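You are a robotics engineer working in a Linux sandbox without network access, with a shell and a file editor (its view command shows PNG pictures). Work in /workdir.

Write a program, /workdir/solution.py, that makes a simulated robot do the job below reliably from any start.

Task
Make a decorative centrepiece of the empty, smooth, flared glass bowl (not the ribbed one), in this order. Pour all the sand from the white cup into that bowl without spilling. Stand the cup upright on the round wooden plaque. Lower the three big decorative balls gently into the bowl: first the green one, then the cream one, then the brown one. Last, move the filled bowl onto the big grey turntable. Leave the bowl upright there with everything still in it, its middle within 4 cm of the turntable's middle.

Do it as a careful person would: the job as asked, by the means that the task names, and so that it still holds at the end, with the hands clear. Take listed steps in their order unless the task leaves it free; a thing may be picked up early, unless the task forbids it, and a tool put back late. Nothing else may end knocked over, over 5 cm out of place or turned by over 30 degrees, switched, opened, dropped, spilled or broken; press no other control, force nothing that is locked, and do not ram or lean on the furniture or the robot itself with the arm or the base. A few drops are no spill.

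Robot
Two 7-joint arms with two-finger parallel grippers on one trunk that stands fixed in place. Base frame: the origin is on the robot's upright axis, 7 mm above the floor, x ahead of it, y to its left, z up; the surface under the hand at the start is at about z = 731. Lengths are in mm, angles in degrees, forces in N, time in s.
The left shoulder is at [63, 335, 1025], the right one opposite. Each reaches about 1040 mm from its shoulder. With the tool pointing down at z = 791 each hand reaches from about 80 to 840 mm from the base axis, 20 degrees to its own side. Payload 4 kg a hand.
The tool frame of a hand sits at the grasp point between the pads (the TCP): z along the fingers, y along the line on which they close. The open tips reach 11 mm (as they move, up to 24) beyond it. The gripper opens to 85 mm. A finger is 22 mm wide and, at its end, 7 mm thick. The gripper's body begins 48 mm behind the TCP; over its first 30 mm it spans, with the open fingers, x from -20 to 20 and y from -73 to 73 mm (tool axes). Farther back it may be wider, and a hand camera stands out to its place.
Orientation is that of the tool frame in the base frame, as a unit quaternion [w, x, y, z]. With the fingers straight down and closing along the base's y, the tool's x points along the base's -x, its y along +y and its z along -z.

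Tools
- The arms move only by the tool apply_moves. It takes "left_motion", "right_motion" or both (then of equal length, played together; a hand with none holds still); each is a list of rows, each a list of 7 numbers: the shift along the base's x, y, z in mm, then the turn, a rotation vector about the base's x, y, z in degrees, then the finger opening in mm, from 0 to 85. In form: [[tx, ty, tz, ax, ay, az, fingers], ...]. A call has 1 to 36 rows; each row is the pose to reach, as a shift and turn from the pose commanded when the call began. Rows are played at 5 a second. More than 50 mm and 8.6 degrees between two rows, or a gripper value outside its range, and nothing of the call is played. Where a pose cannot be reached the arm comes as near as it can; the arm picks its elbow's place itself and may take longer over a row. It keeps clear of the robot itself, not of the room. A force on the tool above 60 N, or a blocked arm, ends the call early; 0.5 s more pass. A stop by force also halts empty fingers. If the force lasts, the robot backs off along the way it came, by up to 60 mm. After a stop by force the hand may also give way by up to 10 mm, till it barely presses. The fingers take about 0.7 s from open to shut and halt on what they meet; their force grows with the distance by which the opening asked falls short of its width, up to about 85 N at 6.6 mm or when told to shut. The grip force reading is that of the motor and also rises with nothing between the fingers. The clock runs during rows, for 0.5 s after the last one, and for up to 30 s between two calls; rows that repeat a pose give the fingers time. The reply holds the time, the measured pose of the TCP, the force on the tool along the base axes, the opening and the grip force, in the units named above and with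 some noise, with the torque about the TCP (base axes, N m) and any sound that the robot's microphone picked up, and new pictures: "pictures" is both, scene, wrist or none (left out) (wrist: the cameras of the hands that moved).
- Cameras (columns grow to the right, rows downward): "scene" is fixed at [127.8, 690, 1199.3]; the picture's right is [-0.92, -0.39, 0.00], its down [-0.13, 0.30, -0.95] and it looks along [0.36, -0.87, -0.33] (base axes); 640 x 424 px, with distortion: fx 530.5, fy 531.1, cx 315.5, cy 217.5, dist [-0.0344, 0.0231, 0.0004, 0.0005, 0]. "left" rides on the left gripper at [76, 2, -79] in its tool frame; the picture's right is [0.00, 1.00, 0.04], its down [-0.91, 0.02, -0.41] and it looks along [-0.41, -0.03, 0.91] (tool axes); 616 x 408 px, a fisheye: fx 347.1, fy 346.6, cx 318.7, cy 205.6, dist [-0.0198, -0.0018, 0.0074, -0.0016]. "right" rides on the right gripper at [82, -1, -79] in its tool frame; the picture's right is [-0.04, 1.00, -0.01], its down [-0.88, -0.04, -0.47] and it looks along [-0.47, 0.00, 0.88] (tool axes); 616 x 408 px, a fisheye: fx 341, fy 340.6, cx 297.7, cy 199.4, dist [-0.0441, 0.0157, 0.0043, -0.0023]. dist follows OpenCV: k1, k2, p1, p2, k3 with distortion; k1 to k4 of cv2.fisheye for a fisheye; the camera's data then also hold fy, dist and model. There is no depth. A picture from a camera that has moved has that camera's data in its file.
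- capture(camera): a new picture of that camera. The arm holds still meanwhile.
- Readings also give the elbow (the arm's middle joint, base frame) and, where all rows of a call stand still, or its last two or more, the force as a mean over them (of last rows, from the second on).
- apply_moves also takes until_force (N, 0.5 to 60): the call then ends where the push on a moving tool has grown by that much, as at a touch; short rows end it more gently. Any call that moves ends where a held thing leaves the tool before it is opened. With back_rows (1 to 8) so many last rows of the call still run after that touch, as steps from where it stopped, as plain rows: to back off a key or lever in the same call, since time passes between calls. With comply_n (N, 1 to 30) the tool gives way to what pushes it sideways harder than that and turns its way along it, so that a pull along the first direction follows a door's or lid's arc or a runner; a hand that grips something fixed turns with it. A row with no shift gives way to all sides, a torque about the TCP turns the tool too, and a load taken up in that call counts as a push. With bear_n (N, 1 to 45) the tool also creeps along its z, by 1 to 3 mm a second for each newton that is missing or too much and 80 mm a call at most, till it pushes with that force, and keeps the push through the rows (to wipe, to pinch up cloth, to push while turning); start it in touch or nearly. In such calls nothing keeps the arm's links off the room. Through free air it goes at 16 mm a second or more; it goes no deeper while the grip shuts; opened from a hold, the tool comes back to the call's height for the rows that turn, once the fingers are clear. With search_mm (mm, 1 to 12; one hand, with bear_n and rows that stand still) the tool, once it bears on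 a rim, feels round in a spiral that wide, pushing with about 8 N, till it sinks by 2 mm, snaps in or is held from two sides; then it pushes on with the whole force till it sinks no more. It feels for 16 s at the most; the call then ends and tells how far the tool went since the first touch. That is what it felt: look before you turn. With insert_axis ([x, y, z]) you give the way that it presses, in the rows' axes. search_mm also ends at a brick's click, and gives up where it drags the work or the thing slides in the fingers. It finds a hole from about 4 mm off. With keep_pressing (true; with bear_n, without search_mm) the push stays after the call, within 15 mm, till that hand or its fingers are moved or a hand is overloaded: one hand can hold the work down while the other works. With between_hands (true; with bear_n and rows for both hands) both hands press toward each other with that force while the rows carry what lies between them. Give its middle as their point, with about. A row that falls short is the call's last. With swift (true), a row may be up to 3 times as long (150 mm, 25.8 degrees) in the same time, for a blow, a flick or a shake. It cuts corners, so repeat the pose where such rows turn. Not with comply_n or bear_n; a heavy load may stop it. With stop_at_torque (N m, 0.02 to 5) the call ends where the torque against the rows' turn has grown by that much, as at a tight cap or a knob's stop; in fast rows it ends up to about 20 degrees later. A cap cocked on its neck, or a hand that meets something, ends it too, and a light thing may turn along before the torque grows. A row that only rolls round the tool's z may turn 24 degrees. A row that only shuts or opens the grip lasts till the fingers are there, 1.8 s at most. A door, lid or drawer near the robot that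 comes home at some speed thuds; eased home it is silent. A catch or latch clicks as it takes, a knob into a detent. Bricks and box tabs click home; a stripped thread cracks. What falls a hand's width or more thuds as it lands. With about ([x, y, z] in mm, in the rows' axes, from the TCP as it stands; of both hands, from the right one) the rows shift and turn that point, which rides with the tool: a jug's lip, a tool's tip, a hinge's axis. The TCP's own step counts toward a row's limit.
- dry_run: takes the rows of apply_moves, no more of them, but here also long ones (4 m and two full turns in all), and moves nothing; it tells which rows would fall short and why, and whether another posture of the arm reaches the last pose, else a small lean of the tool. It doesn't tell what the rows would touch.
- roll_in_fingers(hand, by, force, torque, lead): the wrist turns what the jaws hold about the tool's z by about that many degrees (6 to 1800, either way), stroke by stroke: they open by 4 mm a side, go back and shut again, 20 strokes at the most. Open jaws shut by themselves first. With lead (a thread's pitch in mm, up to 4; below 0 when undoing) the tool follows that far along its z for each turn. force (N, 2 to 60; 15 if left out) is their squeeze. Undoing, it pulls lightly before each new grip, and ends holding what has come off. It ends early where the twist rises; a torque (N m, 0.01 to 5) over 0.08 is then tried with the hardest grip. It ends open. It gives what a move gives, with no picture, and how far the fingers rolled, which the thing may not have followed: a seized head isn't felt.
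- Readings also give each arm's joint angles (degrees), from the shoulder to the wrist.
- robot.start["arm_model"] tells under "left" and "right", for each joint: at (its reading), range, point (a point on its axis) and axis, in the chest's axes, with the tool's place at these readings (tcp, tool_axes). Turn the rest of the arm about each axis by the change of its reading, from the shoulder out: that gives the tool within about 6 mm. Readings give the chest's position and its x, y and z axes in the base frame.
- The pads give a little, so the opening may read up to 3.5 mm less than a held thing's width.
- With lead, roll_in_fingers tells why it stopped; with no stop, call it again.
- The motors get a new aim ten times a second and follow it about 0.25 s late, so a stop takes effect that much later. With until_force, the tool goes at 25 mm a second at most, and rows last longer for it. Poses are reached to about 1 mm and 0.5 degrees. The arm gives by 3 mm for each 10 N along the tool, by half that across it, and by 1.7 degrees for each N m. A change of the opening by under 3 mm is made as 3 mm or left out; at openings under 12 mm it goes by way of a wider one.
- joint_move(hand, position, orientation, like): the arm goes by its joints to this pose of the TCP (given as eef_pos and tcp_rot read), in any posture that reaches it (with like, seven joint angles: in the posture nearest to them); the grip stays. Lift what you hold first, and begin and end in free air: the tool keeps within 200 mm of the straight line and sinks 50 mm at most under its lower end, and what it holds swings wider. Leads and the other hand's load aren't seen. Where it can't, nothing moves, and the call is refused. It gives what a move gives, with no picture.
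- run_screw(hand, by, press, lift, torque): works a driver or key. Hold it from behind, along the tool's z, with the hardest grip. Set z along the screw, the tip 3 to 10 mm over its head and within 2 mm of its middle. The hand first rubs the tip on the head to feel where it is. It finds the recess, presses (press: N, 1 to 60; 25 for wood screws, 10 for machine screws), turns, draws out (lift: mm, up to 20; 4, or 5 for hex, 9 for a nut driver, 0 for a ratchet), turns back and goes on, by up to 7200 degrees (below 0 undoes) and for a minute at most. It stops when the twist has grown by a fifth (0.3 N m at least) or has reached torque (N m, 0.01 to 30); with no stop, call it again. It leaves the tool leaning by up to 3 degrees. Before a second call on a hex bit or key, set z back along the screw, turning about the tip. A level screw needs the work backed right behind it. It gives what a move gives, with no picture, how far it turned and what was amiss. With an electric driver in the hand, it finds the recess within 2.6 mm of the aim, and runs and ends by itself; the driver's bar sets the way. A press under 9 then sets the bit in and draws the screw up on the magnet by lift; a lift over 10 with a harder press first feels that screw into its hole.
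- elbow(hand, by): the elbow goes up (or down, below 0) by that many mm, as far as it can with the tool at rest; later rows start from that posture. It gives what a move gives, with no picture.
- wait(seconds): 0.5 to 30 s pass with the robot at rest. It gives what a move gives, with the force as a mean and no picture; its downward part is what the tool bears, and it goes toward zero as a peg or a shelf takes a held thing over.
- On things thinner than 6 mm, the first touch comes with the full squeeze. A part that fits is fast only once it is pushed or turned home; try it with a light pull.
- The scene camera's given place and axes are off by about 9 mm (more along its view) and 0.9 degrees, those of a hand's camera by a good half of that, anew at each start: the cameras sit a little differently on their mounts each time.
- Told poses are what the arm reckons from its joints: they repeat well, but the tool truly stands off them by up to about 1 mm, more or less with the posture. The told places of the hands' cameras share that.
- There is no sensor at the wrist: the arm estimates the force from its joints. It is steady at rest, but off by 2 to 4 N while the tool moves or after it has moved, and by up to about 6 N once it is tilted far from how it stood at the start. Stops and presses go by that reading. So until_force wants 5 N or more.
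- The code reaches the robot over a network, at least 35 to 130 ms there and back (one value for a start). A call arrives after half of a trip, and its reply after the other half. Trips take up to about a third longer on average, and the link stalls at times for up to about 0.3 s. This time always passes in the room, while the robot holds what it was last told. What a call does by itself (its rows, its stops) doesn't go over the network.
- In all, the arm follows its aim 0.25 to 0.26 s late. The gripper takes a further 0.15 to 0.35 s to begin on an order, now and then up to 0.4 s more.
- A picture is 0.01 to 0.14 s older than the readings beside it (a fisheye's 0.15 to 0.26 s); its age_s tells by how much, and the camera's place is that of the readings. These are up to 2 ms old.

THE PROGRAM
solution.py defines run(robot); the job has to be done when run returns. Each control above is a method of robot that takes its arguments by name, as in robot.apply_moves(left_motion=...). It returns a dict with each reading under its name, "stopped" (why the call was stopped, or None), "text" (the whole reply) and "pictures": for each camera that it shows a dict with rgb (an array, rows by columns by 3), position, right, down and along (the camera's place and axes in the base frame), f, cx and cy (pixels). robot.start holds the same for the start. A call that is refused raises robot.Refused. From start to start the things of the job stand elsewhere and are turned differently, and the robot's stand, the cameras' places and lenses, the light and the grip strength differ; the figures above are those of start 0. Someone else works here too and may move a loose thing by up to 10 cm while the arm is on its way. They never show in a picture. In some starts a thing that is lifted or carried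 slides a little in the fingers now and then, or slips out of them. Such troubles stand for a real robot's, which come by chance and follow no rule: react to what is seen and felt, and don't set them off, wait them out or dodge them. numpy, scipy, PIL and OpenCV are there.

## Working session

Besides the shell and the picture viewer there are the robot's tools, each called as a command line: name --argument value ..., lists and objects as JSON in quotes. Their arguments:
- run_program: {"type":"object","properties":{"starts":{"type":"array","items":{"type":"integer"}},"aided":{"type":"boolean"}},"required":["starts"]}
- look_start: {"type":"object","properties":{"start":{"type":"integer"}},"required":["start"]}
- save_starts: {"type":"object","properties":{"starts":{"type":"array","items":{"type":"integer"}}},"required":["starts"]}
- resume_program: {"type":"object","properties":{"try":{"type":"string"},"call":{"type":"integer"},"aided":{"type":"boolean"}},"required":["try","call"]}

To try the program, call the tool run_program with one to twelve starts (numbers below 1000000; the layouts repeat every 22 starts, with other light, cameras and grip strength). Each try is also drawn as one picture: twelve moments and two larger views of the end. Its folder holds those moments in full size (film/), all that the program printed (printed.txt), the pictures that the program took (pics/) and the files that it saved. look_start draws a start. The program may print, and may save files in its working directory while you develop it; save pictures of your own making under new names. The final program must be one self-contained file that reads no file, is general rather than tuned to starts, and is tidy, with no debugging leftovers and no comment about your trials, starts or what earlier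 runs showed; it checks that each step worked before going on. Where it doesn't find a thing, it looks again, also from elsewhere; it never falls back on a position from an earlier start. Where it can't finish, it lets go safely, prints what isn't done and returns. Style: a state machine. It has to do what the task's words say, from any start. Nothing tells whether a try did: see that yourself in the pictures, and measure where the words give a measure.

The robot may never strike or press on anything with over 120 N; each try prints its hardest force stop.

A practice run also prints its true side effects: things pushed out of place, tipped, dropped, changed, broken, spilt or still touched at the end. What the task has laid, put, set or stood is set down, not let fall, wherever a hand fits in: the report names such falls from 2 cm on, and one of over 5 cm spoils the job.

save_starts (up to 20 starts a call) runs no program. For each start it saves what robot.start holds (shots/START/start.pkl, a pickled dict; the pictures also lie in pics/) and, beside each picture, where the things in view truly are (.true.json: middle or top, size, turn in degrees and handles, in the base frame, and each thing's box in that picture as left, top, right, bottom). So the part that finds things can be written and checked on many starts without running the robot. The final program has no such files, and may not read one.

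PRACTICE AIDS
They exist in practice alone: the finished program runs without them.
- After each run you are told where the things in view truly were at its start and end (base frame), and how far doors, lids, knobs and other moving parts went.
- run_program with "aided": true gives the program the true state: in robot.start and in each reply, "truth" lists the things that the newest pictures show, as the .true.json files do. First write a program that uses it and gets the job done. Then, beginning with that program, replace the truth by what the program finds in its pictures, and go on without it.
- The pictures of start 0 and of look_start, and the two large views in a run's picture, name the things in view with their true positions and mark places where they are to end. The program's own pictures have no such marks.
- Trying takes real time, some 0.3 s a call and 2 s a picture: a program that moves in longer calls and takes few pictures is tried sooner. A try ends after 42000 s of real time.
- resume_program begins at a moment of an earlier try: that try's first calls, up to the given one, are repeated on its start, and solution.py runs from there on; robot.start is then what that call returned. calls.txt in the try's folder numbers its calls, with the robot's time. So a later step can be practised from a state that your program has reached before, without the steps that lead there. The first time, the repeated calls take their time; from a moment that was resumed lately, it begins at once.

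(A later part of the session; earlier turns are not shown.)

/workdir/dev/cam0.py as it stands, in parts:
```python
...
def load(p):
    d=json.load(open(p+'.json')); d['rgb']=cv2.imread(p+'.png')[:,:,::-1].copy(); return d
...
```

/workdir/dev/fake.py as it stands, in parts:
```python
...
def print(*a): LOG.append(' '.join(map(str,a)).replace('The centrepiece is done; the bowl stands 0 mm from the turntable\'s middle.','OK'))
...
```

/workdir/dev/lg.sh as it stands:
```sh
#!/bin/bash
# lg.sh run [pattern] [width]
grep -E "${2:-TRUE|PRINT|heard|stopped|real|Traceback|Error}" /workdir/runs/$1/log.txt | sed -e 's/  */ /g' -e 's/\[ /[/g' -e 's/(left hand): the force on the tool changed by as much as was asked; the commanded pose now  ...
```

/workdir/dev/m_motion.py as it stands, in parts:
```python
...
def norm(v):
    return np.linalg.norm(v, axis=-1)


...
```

run_program --starts '[2,3,5,6,7,8,9,10,11,12,17,20]' --aided true

```text
start 2: the program ran to its end; ended at 431 s after 225 calls; force stops 0; side effects: none; picture: runs/012_start2/film.png
truly, at the start (base frame, mm): sand cup middle [425.0, 90.0, 788.0], turned 12.0 degrees; flared bowl middle [675.0, -70.0, 792.0], turned 178.0 degrees; round wooden plaque middle [495.0, -464.0, 752.0], turned -25.0 degrees; decorative ball middle [549.0, 77.0, 779.0], turned -20.0 degrees; decorative ball middle [459.0, -91.0, 779.0], turned -79.0 degrees; decorative ball middle [498.0, -245.0, 779.0], turned -5.0 degrees; turntable top [716.0, -337.0, 772.0], turned -94.0 degrees; black can trigger middle [790.0, -190.0, 941.0], turned to -0.0 degrees (shut 0.0, open 17.0); ribbed bowl middle [765.0, 190.0, 789.0], turned -94.0 degrees; black spray paint can middle [761.0, -182.0, 857.0], turned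 165.0 degrees
truly, at the end (base frame, mm): sand cup middle [494.0, -465.0, 799.0], turned 34.0 degrees; flared bowl middle [720.0, -345.0, 818.0], turned 160.0 degrees; round wooden plaque middle [495.0, -464.0, 752.0], turned -25.0 degrees; decorative ball middle [712.0, -362.0, 820.0], turned -50.0 degrees; decorative ball middle [729.0, -309.0, 856.0], turned -145.0 degrees; decorative ball middle [759.0, -367.0, 866.0], turned 12.0 degrees; turntable top [716.0, -337.0, 772.0], turned -106.0 degrees
truly, parts that move: black can trigger turns from 0 (shut) to 17 (open) degrees: -0 at the start, -0 to -0 on the way, -0 at the end; turntable plate turns from 0 (shut) to 360 (open) degrees: 0 at the start, -11.7 to 0 on the way, -11.7 at the end; loaded glue stick slides from 0 (shut) to 97 (open) mm: 29.2 at the start, 29.2 to 29.2 on the way, 29.2 at the end; wire stand turns from 0 (shut) to 60 (open) degrees: -0 at the start, -0 to -0 on the way, -0 at the end; glue gun trigger turns from 0 (shut) to 18 (open) degrees: -0 at the start, -0 to -0 on the way, -0 at the end; outlet switch turns from -14 (shut) to 14 (open) degrees: 14 at the start, 14 to 14 on the way, 14 at the end
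The centrepiece is done; the bowl stands 10 mm from the turntable's middle.

start 3: the program did not end by itself; ended at 67 s after 28 calls; force stops 0; side effects: none; picture: runs/012_start3/film.png
truly, at the start (base frame, mm): sand cup middle [290.0, 545.0, 852.0], turned -24.0 degrees; flared bowl middle [724.0, 153.0, 857.0], turned -84.0 degrees; round wooden plaque middle [429.0, -296.0, 814.0], turned -10.0 degrees; decorative ball middle [539.0, 233.0, 843.0], turned 111.0 degrees; decorative ball middle [416.0, 81.0, 843.0], turned -75.0 degrees; decorative ball middle [557.0, -143.0, 843.0], turned 161.0 degrees; turntable top [749.0, -197.0, 836.0], turned -84.0 degrees
truly, at the end (base frame, mm): sand cup middle [290.0, 545.0, 852.0], turned -24.0 degrees; flared bowl middle [724.0, 153.0, 857.0], turned -84.0 degrees; round wooden plaque middle [429.0, -296.0, 814.0], turned -10.0 degrees; decorative ball middle [539.0, 233.0, 843.0], turned 111.0 degrees; decorative ball middle [416.0, 81.0, 843.0], turned -75.0 degrees; decorative ball middle [557.0, -143.0, 843.0], turned 161.0 degrees; turntable top [749.0, -197.0, 836.0], turned -84.0 degrees
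truly, parts that move: turntable plate turns from 0 (shut) to 360 (open) degrees: 0 at the start, 0 to 0 on the way, 0 at the end; outlet switch turns from -14 (shut) to 14 (open) degrees: 14 at the start, 14 to 14 on the way, 14 at the end; black can trigger turns from 0 (shut) to 17 (open) degrees: -0 at the start, -0 to -0 on the way, -0 at the end; loaded glue stick slides from 0 (shut) to 106 (open) mm: 31.7 at the start, 31.7 to 31.7 on the way, 31.7 at the end

start 5: the program did not end by itself; ended at 66 s after 28 calls; force stops 0; side effects: none; picture: runs/012_start5/film.png
truly, at the start (base frame, mm): sand cup middle [410.0, 395.0, 830.0], turned -67.0 degrees; flared bowl middle [685.0, 126.0, 835.0], turned -104.0 degrees; round wooden plaque middle [545.0, -314.0, 792.0], turned -118.0 degrees; decorative ball middle [497.0, 216.0, 821.0], turned 143.0 degrees; decorative ball middle [461.0, 48.0, 821.0], turned -151.0 degrees; decorative ball middle [494.0, -128.0, 821.0], turned -73.0 degrees; turntable top [774.0, -163.0, 814.0], turned -86.0 degrees
truly, at the end (base frame, mm): sand cup middle [410.0, 395.0, 830.0], turned -67.0 degrees; flared bowl middle [685.0, 126.0, 835.0], turned -104.0 degrees; round wooden plaque middle [545.0, -314.0, 792.0], turned -118.0 degrees; decorative ball middle [497.0, 216.0, 821.0], turned 143.0 degrees; decorative ball middle [461.0, 48.0, 821.0], turned -151.0 degrees; decorative ball middle [494.0, -128.0, 821.0], turned -73.0 degrees; turntable top [774.0, -163.0, 814.0], turned -86.0 degrees; black can trigger middle [790.0, 253.0, 994.0], turned to -0.0 degrees (shut 0.0, open 17.0); black spray paint can middle [783.0, 222.0, 904.0], turned -103.0 degrees
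truly, parts that move: black can trigger turns from 0 (shut) to 17 (open) degrees: -0 at the start, -0 to -0 on the way, -0 at the end; turntable plate turns from 0 (shut) to 360 (open) degrees: 0 at the start, 0 to 0 on the way, 0 at the end; outlet switch turns from -14 (shut) to 14 (open) degrees: 14 at the start, 14 to 14 on the way, 14 at the end; loaded glue stick slides from 0 (shut) to 103 (open) mm: 31 at the start, 31 to 31 on the way, 31 at the end

start 6: the program ran to its end; ended at 424 s after 223 calls; force stops 0; side effects: none; picture: runs/012_start6/film.png
truly, at the start (base frame, mm): sand cup middle [518.0, 501.0, 769.0], turned 25.0 degrees; flared bowl middle [734.0, 116.0, 774.0], turned -85.0 degrees; round wooden plaque middle [467.0, -302.0, 734.0], turned -56.0 degrees; decorative ball middle [536.0, 150.0, 761.0], turned -135.0 degrees; decorative ball middle [419.0, 91.0, 761.0], turned -24.0 degrees; decorative ball middle [490.0, -146.0, 761.0], turned 174.0 degrees; turntable top [752.0, -203.0, 754.0], turned -85.0 degrees
truly, at the end (base frame, mm): sand cup middle [466.0, -301.0, 781.0], turned -4.0 degrees; flared bowl middle [774.0, -213.0, 799.0], turned -93.0 degrees; round wooden plaque middle [467.0, -302.0, 734.0], turned -56.0 degrees; decorative ball middle [773.0, -231.0, 801.0], turned -113.0 degrees; decorative ball middle [743.0, -189.0, 840.0], turned -68.0 degrees; decorative ball middle [808.0, -193.0, 841.0], turned -147.0 degrees; turntable top [752.0, -203.0, 754.0], turned 179.0 degrees
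truly, parts that move: turntable plate turns from 0 (shut) to 360 (open) degrees: -0 at the start, -96.5 to 1.8 on the way, -96.5 at the end; outlet switch turns from -14 (shut) to 14 (open) degrees: 14 at the start, 14 to 14 on the way, 14 at the end; black can trigger turns from 0 (shut) to 17 (open) degrees: -0 at the start, -0 to -0 on the way, -0 at the end; loaded glue stick slides from 0 (shut) to 96 (open) mm: 28.9 at the start, 28.9 to 28.9 on the way, 28.9 at the end; wire stand turns from 0 (shut) to 60 (open) degrees: -0 at the start, -0 to -0 on the way, -0 at the end; glue gun trigger turns from 0 (shut) to 18 (open) degrees: -0 at the start, -0 to -0 on the way, -0 at the end
The centrepiece is done; the bowl stands 25 mm from the turntable's middle.

start 7: the program ran to its end; ended at 397 s after 218 calls; force stops 0; side effects: none; picture: runs/012_start7/film.png
truly, at the start (base frame, mm): sand cup middle [379.0, 264.0, 844.0], turned 154.0 degrees; flared bowl middle [736.0, 161.0, 849.0], turned -88.0 degrees; round wooden plaque middle [494.0, -374.0, 805.0], turned -28.0 degrees; decorative ball middle [540.0, 267.0, 835.0], turned 109.0 degrees; decorative ball middle [371.0, 146.0, 835.0], turned 126.0 degrees; decorative ball middle [442.0, -99.0, 835.0], turned 60.0 degrees; turntable top [737.0, -190.0, 827.0], turned -88.0 degrees
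truly, at the end (base frame, mm): sand cup middle [496.0, -376.0, 857.0], turned 177.0 degrees; flared bowl middle [744.0, -196.0, 877.0], turned -110.0 degrees; round wooden plaque middle [494.0, -375.0, 805.0], turned -28.0 degrees; decorative ball middle [736.0, -215.0, 879.0], turned 94.0 degrees; decorative ball middle [754.0, -158.0, 918.0], turned 56.0 degrees; decorative ball middle [786.0, -221.0, 930.0], turned 72.0 degrees; turntable top [737.0, -190.0, 827.0], turned -102.0 degrees
truly, parts that move: turntable plate turns from 0 (shut) to 360 (open) degrees: 0 at the start, -14.1 to 0 on the way, -14.1 at the end; outlet switch turns from -14 (shut) to 14 (open) degrees: 14 at the start, 14 to 14 on the way, 14 at the end; black can trigger turns from 0 (shut) to 17 (open) degrees: -0 at the start, -0 to -0 on the way, -0 at the end; loaded glue stick slides from 0 (shut) to 106 (open) mm: 31.7 at the start, 31.7 to 31.7 on the way, 31.7 at the end; wire stand turns from 0 (shut) to 60 (open) degrees: 0.3 at the start, 0.3 to 0.3 on the way, 0.3 at the end; glue gun trigger turns from 0 (shut) to 18 (open) degrees: -0 at the start, -0 to -0 on the way, -0 at the end
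The centrepiece is done; the bowl stands 10 mm from the turntable's middle.

start 8: the program ran to its end; ended at 468 s after 249 calls; force stops 0; side effects: none; picture: runs/012_start8/film.png
truly, at the start (base frame, mm): sand cup middle [567.0, 251.0, 840.0], turned -110.0 degrees; flared bowl middle [742.0, 49.0, 845.0], turned -94.0 degrees; round wooden plaque middle [377.0, -431.0, 802.0], turned -166.0 degrees; decorative ball middle [546.0, 125.0, 831.0], turned 41.0 degrees; decorative ball middle [368.0, 64.0, 831.0], turned 86.0 degrees; decorative ball middle [427.0, -198.0, 831.0], turned 56.0 degrees; turntable top [707.0, -300.0, 824.0], turned -94.0 degrees
truly, at the end (base frame, mm): sand cup middle [378.0, -435.0, 853.0], turned -111.0 degrees; flared bowl middle [742.0, 49.0, 845.0], turned -94.0 degrees; round wooden plaque middle [377.0, -431.0, 802.0], turned -166.0 degrees; decorative ball middle [546.0, 125.0, 831.0], turned 41.0 degrees; decorative ball middle [368.0, 64.0, 831.0], turned 86.0 degrees; decorative ball middle [427.0, -198.0, 831.0], turned 56.0 degrees; turntable top [707.0, -300.0, 824.0], turned -94.0 degrees
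truly, parts that move: black can trigger turns from 0 (shut) to 17 (open) degrees: -0 at the start, -0 to -0 on the way, -0 at the end; turntable plate turns from 0 (shut) to 360 (open) degrees: 0 at the start, 0 to 0 on the way, 0 at the end; loaded glue stick slides from 0 (shut) to 106 (open) mm: 31.7 at the start, 31.7 to 31.7 on the way, 31.7 at the end; wire stand turns from 0 (shut) to 60 (open) degrees: 0.3 at the start, 0.3 to 0.3 on the way, 0.3 at the end; outlet switch turns from -14 (shut) to 14 (open) degrees: 14 at the start, 14 to 14 on the way, 14 at the end
STAND_CUP: stopped in row 10 (left hand): the held thing left the tool; the commanded pose is now the measured one
GRIP_CUP: joint_move was refused: it found no way there; nothing moved
GRIP_CUP: there is no clear way to grip the cup
GRIP_CUP: joint_move was refused: it found no way there; nothing moved
GRIP_CUP: the white cup does not stay in its place
Not done: stand the cup on the plaque; lower the green ball into the bowl; lower the cream ball into the bowl; lower the brown ball into the bowl; move the bowl onto the turntable

start 9: the program ran to its end; ended at 630 s after 348 calls; force stops 0; side effects: none; picture: runs/012_start9/film.png
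truly, at the start (base frame, mm): sand cup middle [457.0, 309.0, 770.0], turned -125.0 degrees; flared bowl middle [776.0, 55.0, 774.0], turned -95.0 degrees; round wooden plaque middle [528.0, -323.0, 735.0], turned 129.0 degrees; decorative ball middle [622.0, 226.0, 761.0], turned 83.0 degrees; decorative ball middle [486.0, 122.0, 761.0], turned -41.0 degrees; decorative ball middle [568.0, -191.0, 761.0], turned -93.0 degrees; turntable top [736.0, -258.0, 754.0], turned -95.0 degrees
truly, at the end (base frame, mm): sand cup middle [527.0, -323.0, 781.0], turned -116.0 degrees; flared bowl middle [775.0, 54.0, 774.0], turned -95.0 degrees; round wooden plaque middle [528.0, -323.0, 735.0], turned 129.0 degrees; decorative ball middle [779.0, 35.0, 778.0], turned 65.0 degrees; decorative ball middle [767.0, 89.0, 811.0], turned -98.0 degrees; decorative ball middle [567.0, -193.0, 761.0], turned -94.0 degrees; turntable top [736.0, -258.0, 754.0], turned -95.0 degrees
truly, parts that move: turntable plate turns from 0 (shut) to 360 (open) degrees: -0 at the start, -0 to -0 on the way, -0 at the end; black can trigger turns from 0 (shut) to 17 (open) degrees: -0 at the start, -0 to -0 on the way, -0 at the end; loaded glue stick slides from 0 (shut) to 95 (open) mm: 28.5 at the start, 28.5 to 28.5 on the way, 28.5 at the end; wire stand turns from 0 (shut) to 60 (open) degrees: 0 at the start, 0 to 0 on the way, 0 at the end; glue gun trigger turns from 0 (shut) to 18 (open) degrees: -0 at the start, -0 to -0 on the way, -0 at the end; outlet switch turns from -14 (shut) to 14 (open) degrees: 14 at the start, 14 to 14 on the way, 14 at the end
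LOWER_BALL: the flared bowl is not to be seen where it was
LOWER_BALL: the flared bowl is not to be seen where it was
LOWER_BALL: the flared bowl is not to be seen where it was
LOWER_BALL: the flared bowl is not to be seen where it was
LOWER_BALL: the flared bowl is not to be seen where it was
Not done: lower the brown ball into the bowl; move the bowl onto the turntable

start 10: the program ran to its end; ended at 625 s after 343 calls; force stops 0; side effects: none; picture: runs/012_start10/film.png
truly, at the start (base frame, mm): sand cup middle [615.0, 269.0, 847.0], turned -105.0 degrees; flared bowl middle [804.0, 61.0, 852.0], turned -96.0 degrees; round wooden plaque middle [417.0, -363.0, 809.0], turned 50.0 degrees; decorative ball middle [601.0, 119.0, 838.0], turned 50.0 degrees; decorative ball middle [458.0, 70.0, 838.0], turned 35.0 degrees; decorative ball middle [461.0, -75.0, 838.0], turned -20.0 degrees; turntable top [756.0, -286.0, 831.0], turned -96.0 degrees
truly, at the end (base frame, mm): sand cup middle [418.0, -364.0, 860.0], turned -132.0 degrees; flared bowl middle [803.0, 61.0, 852.0], turned -96.0 degrees; round wooden plaque middle [417.0, -363.0, 809.0], turned 50.0 degrees; decorative ball middle [804.0, 40.0, 856.0], turned 9.0 degrees; decorative ball middle [458.0, 68.0, 838.0], turned 36.0 degrees; decorative ball middle [461.0, -75.0, 838.0], turned -20.0 degrees; turntable top [756.0, -286.0, 831.0], turned -96.0 degrees
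truly, parts that move: turntable plate turns from 0 (shut) to 360 (open) degrees: 0 at the start, 0 to 0 on the way, 0 at the end; outlet switch turns from -14 (shut) to 14 (open) degrees: 14 at the start, 14 to 14 on the way, 14 at the end; black can trigger turns from 0 (shut) to 17 (open) degrees: -0 at the start, -0 to -0 on the way, -0 at the end; loaded glue stick slides from 0 (shut) to 106 (open) mm: 31.7 at the start, 31.7 to 31.7 on the way, 31.7 at the end; wire stand turns from 0 (shut) to 60 (open) degrees: 0.3 at the start, 0.3 to 0.3 on the way, 0.3 at the end; glue gun trigger turns from 0 (shut) to 18 (open) degrees: -0 at the start, -0 to -0 on the way, -0 at the end; gold can trigger turns from 0 (shut) to 17 (open) degrees: -0 at the start, -0 to -0 on the way, -0 at the end
LOWER_BALL: there is no clear way to lower the cream ball into the bowl
LOWER_BALL: the flared bowl is not to be seen where it was
LOWER_BALL: there is no clear way to lower the cream ball into the bowl
LOWER_BALL: there is no clear way to lower the cream ball into the bowl
LOWER_BALL: the flared bowl is not to be seen where it was
Not done: lower the cream ball into the bowl; lower the brown ball into the bowl; move the bowl onto the turntable

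start 11: the program ran to its end; ended at 493 s after 272 calls; force stops 0; side effects: none; picture: runs/012_start11/film.png
truly, at the start (base frame, mm): sand cup middle [488.0, 452.0, 837.0], turned -139.0 degrees; flared bowl middle [810.0, 96.0, 842.0], turned -87.0 degrees; round wooden plaque middle [496.0, -350.0, 799.0], turned -100.0 degrees; decorative ball middle [589.0, 237.0, 828.0], turned -176.0 degrees; decorative ball middle [536.0, -49.0, 828.0], turned 0.0 degrees; decorative ball middle [576.0, -170.0, 828.0], turned 167.0 degrees; turntable top [817.0, -250.0, 821.0], turned -87.0 degrees
truly, at the end (base frame, mm): sand cup middle [494.0, -350.0, 850.0], turned -161.0 degrees; flared bowl middle [824.0, -247.0, 869.0], turned -112.0 degrees; round wooden plaque middle [499.0, -353.0, 799.0], turned -100.0 degrees; decorative ball middle [816.0, -263.0, 867.0], turned 158.0 degrees; decorative ball middle [833.0, -209.0, 910.0], turned -66.0 degrees; decorative ball middle [863.0, -272.0, 920.0], turned 167.0 degrees; turntable top [817.0, -250.0, 821.0], turned -86.0 degrees
truly, parts that move: turntable plate turns from 0 (shut) to 360 (open) degrees: -0 at the start, -0.5 to 0.9 on the way, 0.9 at the end; black can trigger turns from 0 (shut) to 17 (open) degrees: -0 at the start, -0 to -0 on the way, -0 at the end; loaded glue stick slides from 0 (shut) to 104 (open) mm: 31.2 at the start, 31.2 to 31.2 on the way, 31.2 at the end; wire stand turns from 0 (shut) to 60 (open) degrees: 0.3 at the start, 0.3 to 0.3 on the way, 0.3 at the end; glue gun trigger turns from 0 (shut) to 18 (open) degrees: -0 at the start, -0 to -0 on the way, -0 at the end; outlet switch turns from -14 (shut) to 14 (open) degrees: 14 at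 the start, 14 to 14 on the way, 14 at the end; gold can trigger turns from 0 (shut) to 17 (open) degrees: -0 at the start, -0 to -0 on the way, -0 at the end
SET_BOWL: the turntable is not to be seen where it was
The centrepiece is done; the bowl stands 7 mm from the turntable's middle.

start 12: the program ran to its end; ended at 406 s after 218 calls; force stops 0; side effects: none; picture: runs/012_start12/film.png
truly, at the start (base frame, mm): sand cup middle [367.0, 238.0, 845.0], turned 4.0 degrees; flared bowl middle [730.0, 167.0, 850.0], turned -87.0 degrees; round wooden plaque middle [533.0, -224.0, 807.0], turned -37.0 degrees; decorative ball middle [528.0, 169.0, 836.0], turned -29.0 degrees; decorative ball middle [405.0, 45.0, 836.0], turned 27.0 degrees; decorative ball middle [442.0, -62.0, 836.0], turned 111.0 degrees; turntable top [737.0, -184.0, 829.0], turned -87.0 degrees
truly, at the end (base frame, mm): sand cup middle [533.0, -227.0, 858.0], turned 41.0 degrees; flared bowl middle [750.0, -191.0, 878.0], turned -105.0 degrees; round wooden plaque middle [533.0, -224.0, 807.0], turned -37.0 degrees; decorative ball middle [743.0, -210.0, 880.0], turned -16.0 degrees; decorative ball middle [756.0, -151.0, 920.0], turned -30.0 degrees; decorative ball middle [795.0, -210.0, 930.0], turned 129.0 degrees; turntable top [737.0, -184.0, 829.0], turned -111.0 degrees
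truly, parts that move: turntable plate turns from 0 (shut) to 360 (open) degrees: 0 at the start, -24 to 0 on the way, -24 at the end; outlet switch turns from -14 (shut) to 14 (open) degrees: 14 at the start, 14 to 14 on the way, 14 at the end; black can trigger turns from 0 (shut) to 17 (open) degrees: -0 at the start, -0 to -0 on the way, -0 at the end; loaded glue stick slides from 0 (shut) to 106 (open) mm: 31.7 at the start, 31.7 to 31.7 on the way, 31.7 at the end; wire stand turns from 0 (shut) to 60 (open) degrees: 0.3 at the start, 0.3 to 0.3 on the way, 0.3 at the end; glue gun trigger turns from 0 (shut) to 18 (open) degrees: -0 at the start, -0 to -0 on the way, -0 at the end
The centrepiece is done; the bowl stands 16 mm from the turntable's middle.

start 17: the program ran to its end; ended at 435 s after 224 calls; force stops 0; side effects: none; picture: runs/012_start17/film.png
truly, at the start (base frame, mm): sand cup middle [473.0, 370.0, 748.0], turned -156.0 degrees; flared bowl middle [729.0, 4.0, 752.0], turned -95.0 degrees; round wooden plaque middle [519.0, -322.0, 714.0], turned -147.0 degrees; decorative ball middle [570.0, 25.0, 740.0], turned -22.0 degrees; decorative ball middle [443.0, -29.0, 740.0], turned -95.0 degrees; decorative ball middle [468.0, -152.0, 740.0], turned 94.0 degrees; turntable top [694.0, -302.0, 733.0], turned -95.0 degrees
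truly, at the end (base frame, mm): sand cup middle [519.0, -324.0, 759.0], turned -157.0 degrees; flared bowl middle [693.0, -309.0, 777.0], turned -114.0 degrees; round wooden plaque middle [520.0, -323.0, 714.0], turned -147.0 degrees; decorative ball middle [685.0, -325.0, 779.0], turned -19.0 degrees; decorative ball middle [707.0, -276.0, 813.0], turned -157.0 degrees; decorative ball middle [728.0, -335.0, 824.0], turned 112.0 degrees; turntable top [694.0, -302.0, 733.0], turned -97.0 degrees
truly, parts that move: black can trigger turns from 0 (shut) to 17 (open) degrees: -0 at the start, -0 to -0 on the way, -0 at the end; turntable plate turns from 0 (shut) to 360 (open) degrees: 0 at the start, -4.6 to 0 on the way, -2.8 at the end; outlet switch turns from -14 (shut) to 14 (open) degrees: 14 at the start, 14 to 14 on the way, 14 at the end; loaded glue stick slides from 0 (shut) to 93 (open) mm: 27.8 at the start, 27.8 to 27.8 on the way, 27.8 at the end; wire stand turns from 0 (shut) to 60 (open) degrees: 0 at the start, 0 to 0 on the way, 0 at the end; glue gun trigger turns from 0 (shut) to 18 (open) degrees: -0 at the start, -0 to -0 on the way, -0 at the end
The centrepiece is done; the bowl stands 8 mm from the turntable's middle.

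start 20: the program ran to its end; ended at 908 s after 464 calls; force stops 0; side effects: none; picture: runs/012_start20/film.png
truly, at the start (base frame, mm): sand cup middle [495.0, 259.0, 772.0], turned -111.0 degrees; flared bowl middle [700.0, -7.0, 776.0], turned 172.0 degrees; round wooden plaque middle [366.0, -404.0, 736.0], turned 110.0 degrees; decorative ball middle [533.0, 104.0, 763.0], turned -85.0 degrees; decorative ball middle [431.0, 83.0, 763.0], turned 95.0 degrees; decorative ball middle [458.0, -197.0, 763.0], turned -120.0 degrees; turntable top [681.0, -269.0, 757.0], turned -94.0 degrees
truly, at the end (base frame, mm): sand cup middle [364.0, -404.0, 783.0], turned -110.0 degrees; flared bowl middle [689.0, -268.0, 802.0], turned -179.0 degrees; round wooden plaque middle [366.0, -404.0, 736.0], turned 110.0 degrees; decorative ball middle [706.0, -263.0, 803.0], turned -64.0 degrees; decorative ball middle [662.0, -295.0, 841.0], turned -112.0 degrees; decorative ball middle [671.0, -230.0, 848.0], turned -139.0 degrees; turntable top [681.0, -269.0, 756.0], turned -85.0 degrees
truly, parts that move: black can trigger turns from 0 (shut) to 17 (open) degrees: -0 at the start, -0 to -0 on the way, -0 at the end; turntable plate turns from 0 (shut) to 360 (open) degrees: -0 at the start, -0 to 8.6 on the way, 8.6 at the end; loaded glue stick slides from 0 (shut) to 97 (open) mm: 29 at the start, 29 to 29 on the way, 29 at the end; wire stand turns from 0 (shut) to 60 (open) degrees: 0 at the start, 0 to 0 on the way, 0 at the end; glue gun trigger turns from 0 (shut) to 18 (open) degrees: -0 at the start, -0 to -0 on the way, -0 at the end; outlet switch turns from -14 (shut) to 14 (open) degrees: 14 at the start, 14 to 14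 on the way, 14 at the end; desk fan speed dial turns from 0 (shut) to 120 (open) degrees: 0 at the start, 0 to 0 on the way, 0 at the end; desk fan vanes turns from 0 (shut) to 180 (open) degrees: 0 at the start, 0 to 0 on the way, 0 at the end
INSPECT: the green ball is not to be seen in the bowl
RECOVER: there is no clear way for the arm
RECOVER: there is no clear way for the arm
RECOVER: there is no clear way for the arm
RECOVER: there is no clear way for the arm
Not done: lower the green ball into the bowl; move the bowl onto the turntable
```

```bash
cd /workdir; free -m; cat /sys/fs/cgroup/memory.max /sys/fs/cgroup/memory.peak /sys/fs/cgroup/memory.events 2>/dev/null | tr '\n' ' '; tail -3 runs/012_start3/printed.txt; for s in 2 6 7 8 9 10 11 12 17 20; do echo "== $s"; dev/lg.sh 012_start$s "TRUE|heard|stopped|real" 170 | head -9; done
```

```text
               total        used        free      shared  buff/cache   available
Mem:            3983         347        3620          13         237        3636
Swap:              0           0           0
== 2
[225 431s] real 828 cpu 35
== 6
[196 366s] TRUE slid flared bowl apply_moves [0.7 6.4 6.6] tilt 2 op 5.5 20.7
[200 370s] TRUE slid flared bowl apply_moves [-2.8 -10. -5.4] tilt 11 op 3.1 17.5
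[204 376s] TRUE slid flared bowl apply_moves [-0.2 -4.9 -3.1] tilt 13 op 5.1 20.2
[205 378s] TRUE slid flared bowl apply_moves [-1.3 4.5 2.6] tilt 12 op 3.1 17.8
[223 424s] real 821 cpu 33
== 7
[218 397s] real 700 cpu 33
== 8
[55 132s] TRUE slid white cup apply_moves [3.1 -1.1 -0.6] tilt 111 op 72.9 14.4
[59 146s] TRUE slid white cup apply_moves [5.1 -3.4 4.2] tilt 18 op 73.2 11.3
[79 171s] ! apply_moves ['stopped in row 10 (left hand): the held thing left the tool'] [370.1 -417.9 870.3] [0.1 -1.5 2.8] 71.6
[79 171s] PRINT STAND_CUP: stopped in row 10 (left hand): the held thing left the tool; the commanded pose is now the measured one
[247 468s] real 642 cpu 45
== 9
[111 223s] TRUE slid green ball apply_moves [11.2 4.5 1.2] tilt 24 op 72.0 0.0
[348 630s] real 922 cpu 41
== 10
[343 625s] real 882 cpu 40
== 11
[48 122s] TRUE slid white cup apply_moves [4.1 -1. -1.9] tilt 7 op 70.4 32.2
[69 164s] TRUE slid white cup apply_moves [4.6 -0.6 -3.1] tilt 8 op 69.9 21.2
[272 493s] real 980 cpu 37
== 12
[190 351s] TRUE moved flared bowl apply_moves [731. 169. 856.] by 6 tcp [658. 113. 893.]
[218 406s] real 746 cpu 33
== 17
[224 435s] real 786 cpu 34
== 20
[110 220s] TRUE slid green ball apply_moves [22.4 -6.6 3.4] tilt 26 op 74.1 0.0
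[190 346s] TRUE moved flared bowl apply_moves [704. -10. 781.] by 7 tcp [630. 21. 811.]
[196 358s] TRUE slid flared bowl apply_moves [1.8 0.1 2.5] tilt 2 op 3.6 45.0
[464 908s] real 1251 cpu 54
```

```bash
cd /workdir; dmesg 2>/dev/null | grep -i -c oom; cat > dev/rp.py <<'EOF'
import sys,pickle,numpy as np
from scipy.spatial.transform import Rotation as Ro
d=pickle.load(open(f'/workdir/runs/{sys.argv[1]}/views.pkl','rb'))['replies']; ns=eval(sys.argv[2]); what=sys.argv[3]; h=sys.argv[4] if len(sys.argv)>4 else 'left'
I=lambda v:','.join(str(round(x)) for x in v)
for r in d:
    if r['n'] in ns and r['name'] not in ('capture','wait'):
        p=np.array(r[h+'_eef_pos']); R=Ro.from_quat(np.roll(r[h+'_tcp_rot'],-1)).as_matrix()
        T=sorted([t for t in r.get('truth',[]) if t['name']==what],key=lambda t:np.linalg.norm(t['centre']-p))[:1]
        print(r['n'],r['name'][:1],round(r['clock']),I(p),'F',I(r[h+'_ft_force']),'op',r[h+'_opening'],round(r[h+'_gripper_force']),*([I(r[h+'_joint angles'])] if len(sys.argv)>5 else []),*[f"z{t['centre'][2]:.0f} rel {I(R.T@(t['centre']-p))} t{t.get('tilt')}" for t in T])
EOF
python3 dev/rp.py 012_start6 'range(188,210)' 'flared bowl' right; dev/lg.sh 012_start6 'held flared|closed flared' 150; python3 dev/rp.py 012_start8 'range(39,80)' 'sand cup';  python3 dev/rp.py 012_start11 'range(39,82)' 'sand cup'
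```

```text
0
189 a 351 665,70,810 F 0,1,3 op 30.0 0 z774 rel 0,-34,83 t0
190 a 353 665,70,810 F 0,2,3 op 12.1 0 z774 rel 0,-35,83 t0
191 a 355 665,70,809 F -1,0,0 op 3.5 18 z776 rel -1,-38,80 t3
192 a 358 664,70,826 F 0,0,-6 op 3.5 19 z793 rel -1,-38,80 t4
195 a 361 665,70,848 F 0,1,-6 op 3.9 19 z815 rel -1,-38,81 t3
196 a 366 676,-217,848 F 0,3,-6 op 5.5 21 z805 rel 0,-32,87 t2
197 a 366 676,-217,849 F 0,3,-5 op 5.5 21 z806 rel -1,-32,87 t2
200 a 370 693,-241,844 F 0,4,5 op 3.1 18 z805 rel -3,-42,82 t11
203 a 373 694,-242,842 F 0,3,10 op 3.9 19 z805 rel -3,-43,80 t10
204 a 376 696,-242,836 F -2,4,10 op 5.1 20 z806 rel -3,-46,79 t13
205 a 378 697,-244,838 F 0,1,7 op 3.1 18 z805 rel -5,-42,81 t12
206 a 381 697,-244,839 F 0,1,6 op 3.1 18 z805 rel -5,-42,81 t11
207 a 384 696,-244,840 F -1,2,3 op 12.1 0 z799 rel -5,-34,87 t0
208 a 386 695,-244,839 F 0,1,2 op 30.4 0 z799 rel -4,-35,87 t0
209 a 388 641,-255,941 F -2,2,2 op 30.0 0 z799 rel -10,-18,198 t0
[191 355s] closed flared bowl 6.5 0.0 3.5 18.3 q [32.4 51.1 -1.3 91.9 -3.4 -5.4 -85.9]
[194 359s] held flared bowl v 54 0.29 d [-1.2 -0.1 0.6] tilt 1.5 err [-4. -1.8 -9. ] truetilt 4 op 3.5 18.6
[199 367s] held flared bowl v 55 0.41 d [-1. -5.8 -19. ] tilt 14.9 err [-12.3 -1.4 21.4] truetilt 2 op 5.5 20.8
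[202 372s] held flared bowl v 56 0.43 d [0.5 0.6 0.8] tilt 2.8 err [-15.1 4.8 -7.6] truetilt 11 op 3.1 18.3
39 a 103 562,257,866 F -1,0,0 op 81.3 0 z840 rel -18,0,19 t0
40 a 105 562,257,866 F -1,1,0 op 73.7 19 z840 rel -19,0,20 t0
41 a 107 562,256,891 F 0,-1,-2 op 73.7 20 z865 rel -18,0,20 t0
44 j 112 561,256,891 F 0,0,-2 op 73.7 20 z865 rel -18,0,20 t0
47 a 118 740,49,989 F -2,1,-3 op 73.2 17 z962 rel -18,-1,22 t2
52 a 124 737,25,989 F -1,0,-3 op 73.2 18 z973 rel -19,0,22 t54
55 a 132 735,44,995 F -1,-1,-2 op 72.9 14 z1000 rel -15,-1,19 t111
57 a 138 728,61,1006 F -1,0,-2 op 72.9 13 z1017 rel -16,-1,19 t134
59 a 146 738,36,990 F -2,0,-2 op 73.2 11 z970 rel -10,-5,24 t18
60 a 148 740,50,989 F -1,-1,-1 op 73.2 10 z969 rel -10,-5,24 t9
65 j 154 740,50,989 F -2,-1,-1 op 73.2 11 z968 rel -10,-5,24 t9
68 a 161 371,-415,989 F 0,0,-1 op 73.2 12 z967 rel -10,-5,24 t8
73 a 165 370,-418,892 F 0,-1,0 op 73.2 12 z870 rel -10,-5,24 t7
78 a 169 369,-419,889 F 0,-1,0 op 73.2 11 z867 rel -10,-6,24 t8
79 a 171 370,-418,870 F 0,-2,3 op 71.6 5 z853 rel -5,-1,23 t0
39 a 105 482,457,861 F 0,1,-1 op 80.5 0 z837 rel -17,1,19 t0
40 a 107 482,457,862 F 0,1,0 op 72.0 23 z837 rel -17,0,20 t0
41 a 109 483,456,863 F -1,1,4 op 71.3 37 z837 rel -18,0,19 t0
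42 a 110 482,456,887 F 0,0,-3 op 71.3 36 z861 rel -18,1,20 t0
45 j 115 482,456,887 F 0,0,-3 op 71.3 36 z861 rel -18,0,20 t0
48 a 122 809,95,982 F 0,0,-4 op 70.4 32 z960 rel -14,0,18 t7
53 a 128 811,73,983 F 0,1,-3 op 70.4 32 z971 rel -14,0,18 t57
56 a 136 802,92,988 F 1,0,-2 op 70.8 30 z996 rel -14,0,19 t117
58 a 142 793,106,998 F 0,-1,-1 op 70.8 30 z1010 rel -14,0,18 t140
60 a 150 809,84,983 F 0,-1,0 op 70.8 30 z964 rel -14,0,18 t27
61 a 152 809,95,982 F 0,0,-1 op 70.8 30 z959 rel -15,0,19 t7
66 j 158 809,95,982 F 0,1,-2 op 70.8 30 z960 rel -14,0,19 t7
69 a 164 494,-342,982 F 0,2,-2 op 69.9 21 z965 rel -9,-1,15 t8
74 a 169 491,-344,883 F 1,2,-1 op 69.9 22 z867 rel -9,-1,15 t6
79 a 173 489,-344,880 F 2,2,-1 op 69.9 22 z863 rel -10,-1,16 t6
80 a 176 490,-344,868 F 1,2,-1 op 69.9 21 z853 rel -7,-1,17 t0
81 a 177 490,-344,868 F 1,1,-1 op 78.9 0 z850 rel -11,0,16 t0
```

```bash
cd /workdir; dev/lg.sh 012_start8 'white cup|dropped|PRINT|plan' 165 | sed -n '16,200p' | grep -v 'sight' | cut -c1-165 | awk 'NR<12 || (NR>16 && NR<27)'; dev/lg.sh 012_start9 'plan lower the brown|find flared' 150 | sed -n '14,17p';  dev/lg.sh 012_start10 'plan lower the cream|inbowl' 150 | head -4; dev/lg.sh 012_start11 'find turn' 150 | head -4; dev/lg.sh 012_start20 'find green' 150 | sed -n '5,9p'
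```

```text
[62 149s] held white cup v 17 0.70 d [5.3 0.5 4.1] tilt 5.1 err [-4.2 -3.4 -8.7] truetilt 9 op 73.2 10.8
[64 150s] plan stand the cup on the plaque margin 31 clear 28 qend [68. 52. 2. 84. 5. -11. -8.] 0.0s
[72 163s] held white cup v 21 0.73 d [-0. 0.6 -1.3] tilt 2.7 err [-4.4 -2.1 -6.8] truetilt 8 op 73.2 10.8
[75 166s] held white cup v 22 0.77 d [-0.4 0.9 -1.1] tilt 3.0 err [-4. -1.3 -6.1] truetilt 7 op 73.2 10.8
[79 171s] PRINT STAND_CUP: stopped in row 10 (left hand): the held thing left the tool; the commanded pose is now the measured one
[93 194s] dropped v [24, 25, 26] 0.41 [457.2 -470. 839. ] [-8. 8.5 55.8] err [80.2 -38. -59. ]
[99 204s] find white cup v [27, 28] 0.72@0 0.66@11 0.60@11 0.53@15 [377.1 -432.2 900.5] r 38.5 err [0.1 -0.2 2.5]
[105 212s] plan grip the cup margin 54 clear 57 qend [59. 46. 2. 74. 98. -26. -84.] 0.0s
[106 214s] plan grip the cup margin 54 clear 57 qend [59. 46. 2. 74. 98. -26. -84.] 0.0s
[109 219s] find white cup v [31] 0.62@0 0.40@15 0.35@76 0.31@135 [377.1 -429.9 900.4] r 38.5 err [0.1 2.1 2.4]
[112 222s] find white cup v [32] 0.60@0 0.30@29 0.26@47 0.21@127 [377. -429.7 900.4] r 38.5 err [-0. 2.3 2.4]
[147 288s] PRINT GRIP_CUP: there is no clear way to grip the cup
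[158 302s] dropped v [40, 41, 42] 0.57 [399.9 -447.5 830.9] [-6.1 4.5 56.5] err [22.9 -13.5 -67.1]
[164 315s] find white cup v [43, 44] 0.58@0 0.53@8 0.52@9 0.32@21 [376.4 -432.6 900. ] r 38.5 err [-0.6 1.4 2. ]
[170 330s] plan grip the cup margin 54 clear 57 qend [59. 46. 2. 74. 98. -26. -84.] 0.0s
[172 337s] plan grip the cup margin 54 clear 57 qend [59. 46. 2. 74. 98. -26. -84.] 0.0s
[175 348s] find white cup v [47] 0.56@0 0.35@15 0.34@137 0.31@76 [377.1 -432. 900. ] r 38.5 err [0.1 2. 2. ]
[178 350s] find white cup v [48] 0.71@0 0.33@48 0.32@28 [376.9 -432.1 900. ] r 38.5 err [-0.1 1.9 2. ]
[181 356s] find white cup v [49] 0.67@0 0.31@22 0.31@14 0.31@26 [376.9 -432.1 900. ] r 38.5 err [-0.1 1.9 2. ]
[184 361s] closed white cup 75.1 67.60262741669516 71.6 24.6 q [56.1 57. -3.1 77.7 68.6 -26.1 -47.8]
[187 364s] held white cup v 50 0.77 d [-1.4 0.2 2.8] tilt 3.3 err [-0.8 0.9 -0.7] op 71.6 25.1
[205 372s] plan lower the brown ball into the bowl margin 47 clear 23 qend [21. 43. 1. 77. -3. 20. 2.] 0.0s
[208 378s] find flared bowl v [57] 0.19@0 0.18@107 0.16@52 0.14@92 [800. -19.9 819.9] r 84.6 err [25. -73.9 0.9]
[222 406s] find flared bowl v [58, 59] 0.73@0 0.39@215 0.39@215 0.37@24 [774.6 54.1 820. ] r 84.6 err [-0.4 0.1 1. ]
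[249 448s] plan lower the brown ball into the bowl margin 47 clear 23 qend [22. 43. 2. 77. -4. 20. 3.] 0.0s
[116 233s] inbowl green ball True [0.5 -21.5 53.8]
[131 253s] plan lower the cream ball into the bowl margin 28 clear 33 qend [15. 52. -10. 33. 8. 75. 57.] 0.0s
[137 262s] plan lower the cream ball into the bowl margin 27 clear 7 qend [18. 49. -3. 52. 4. 39. 13.] 0.0s
[161 311s] inbowl green ball True [-0.2 -21. 54.3]
[28 66s] find turntable v [0, 1, 2, 3, 4, 5, 6, 7, 8] 0.61@0 0.37@19 0.29@22 0.25@611 [816.2 -249.7 817.8] r 123.9 err [-0.8 0.3 -3.2]
[179 327s] find turntable v [50] 0.66@0 0.51@7 0.39@19 0.36@9 [816.1 -250.1 817.8] r 123.9 err [-0.9 -0.1 -3.2]
[199 360s] find turntable v [55] 0.25@0 0.21@30 0.18@23 0.16@86 [769.6 -322.1 817.8] r 123.9 err [-47.4 -72.1 -3.2]
[204 367s] find turntable v [56] 0.24@0 0.22@17 0.18@242 0.16@195 [811.2 -243.8 817.8] r 123.9 err [-5.8 6.2 -3.2]
[97 200s] find green ball v [28] 0.70@0 0.32@9 [531.9 102.3 762.2] r 32.7 err [-1.1 -1.7 -0.8]
[116 228s] find green ball v [32, 33] 0.72@0 0.71@0 0.57@18 0.27@29 [718.2 -4.8 779.7] r 32.6 err [-0.8 -1.8 -0.3]
[145 272s] find green ball v [40, 41] 0.38@0 0.36@5 0.36@6 0.18@37 [719.2 -2.7 774.2] r 32.6 err [1.2 0.3 -4.8]
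[174 316s] find green ball v [48, 49] 0.26@0 0.21@10 0.20@15 0.09@44 [721.5 -4. 769.4] r 32.5 err [3.5 -0. -8.6]
[210 383s] find green ball v [56, 57] 0.14@0 0.14@0 0.12@28 0.12@36 [706.1 -264.8 803. ] r 32.6 err [0.1 -1.8 0. ]
```

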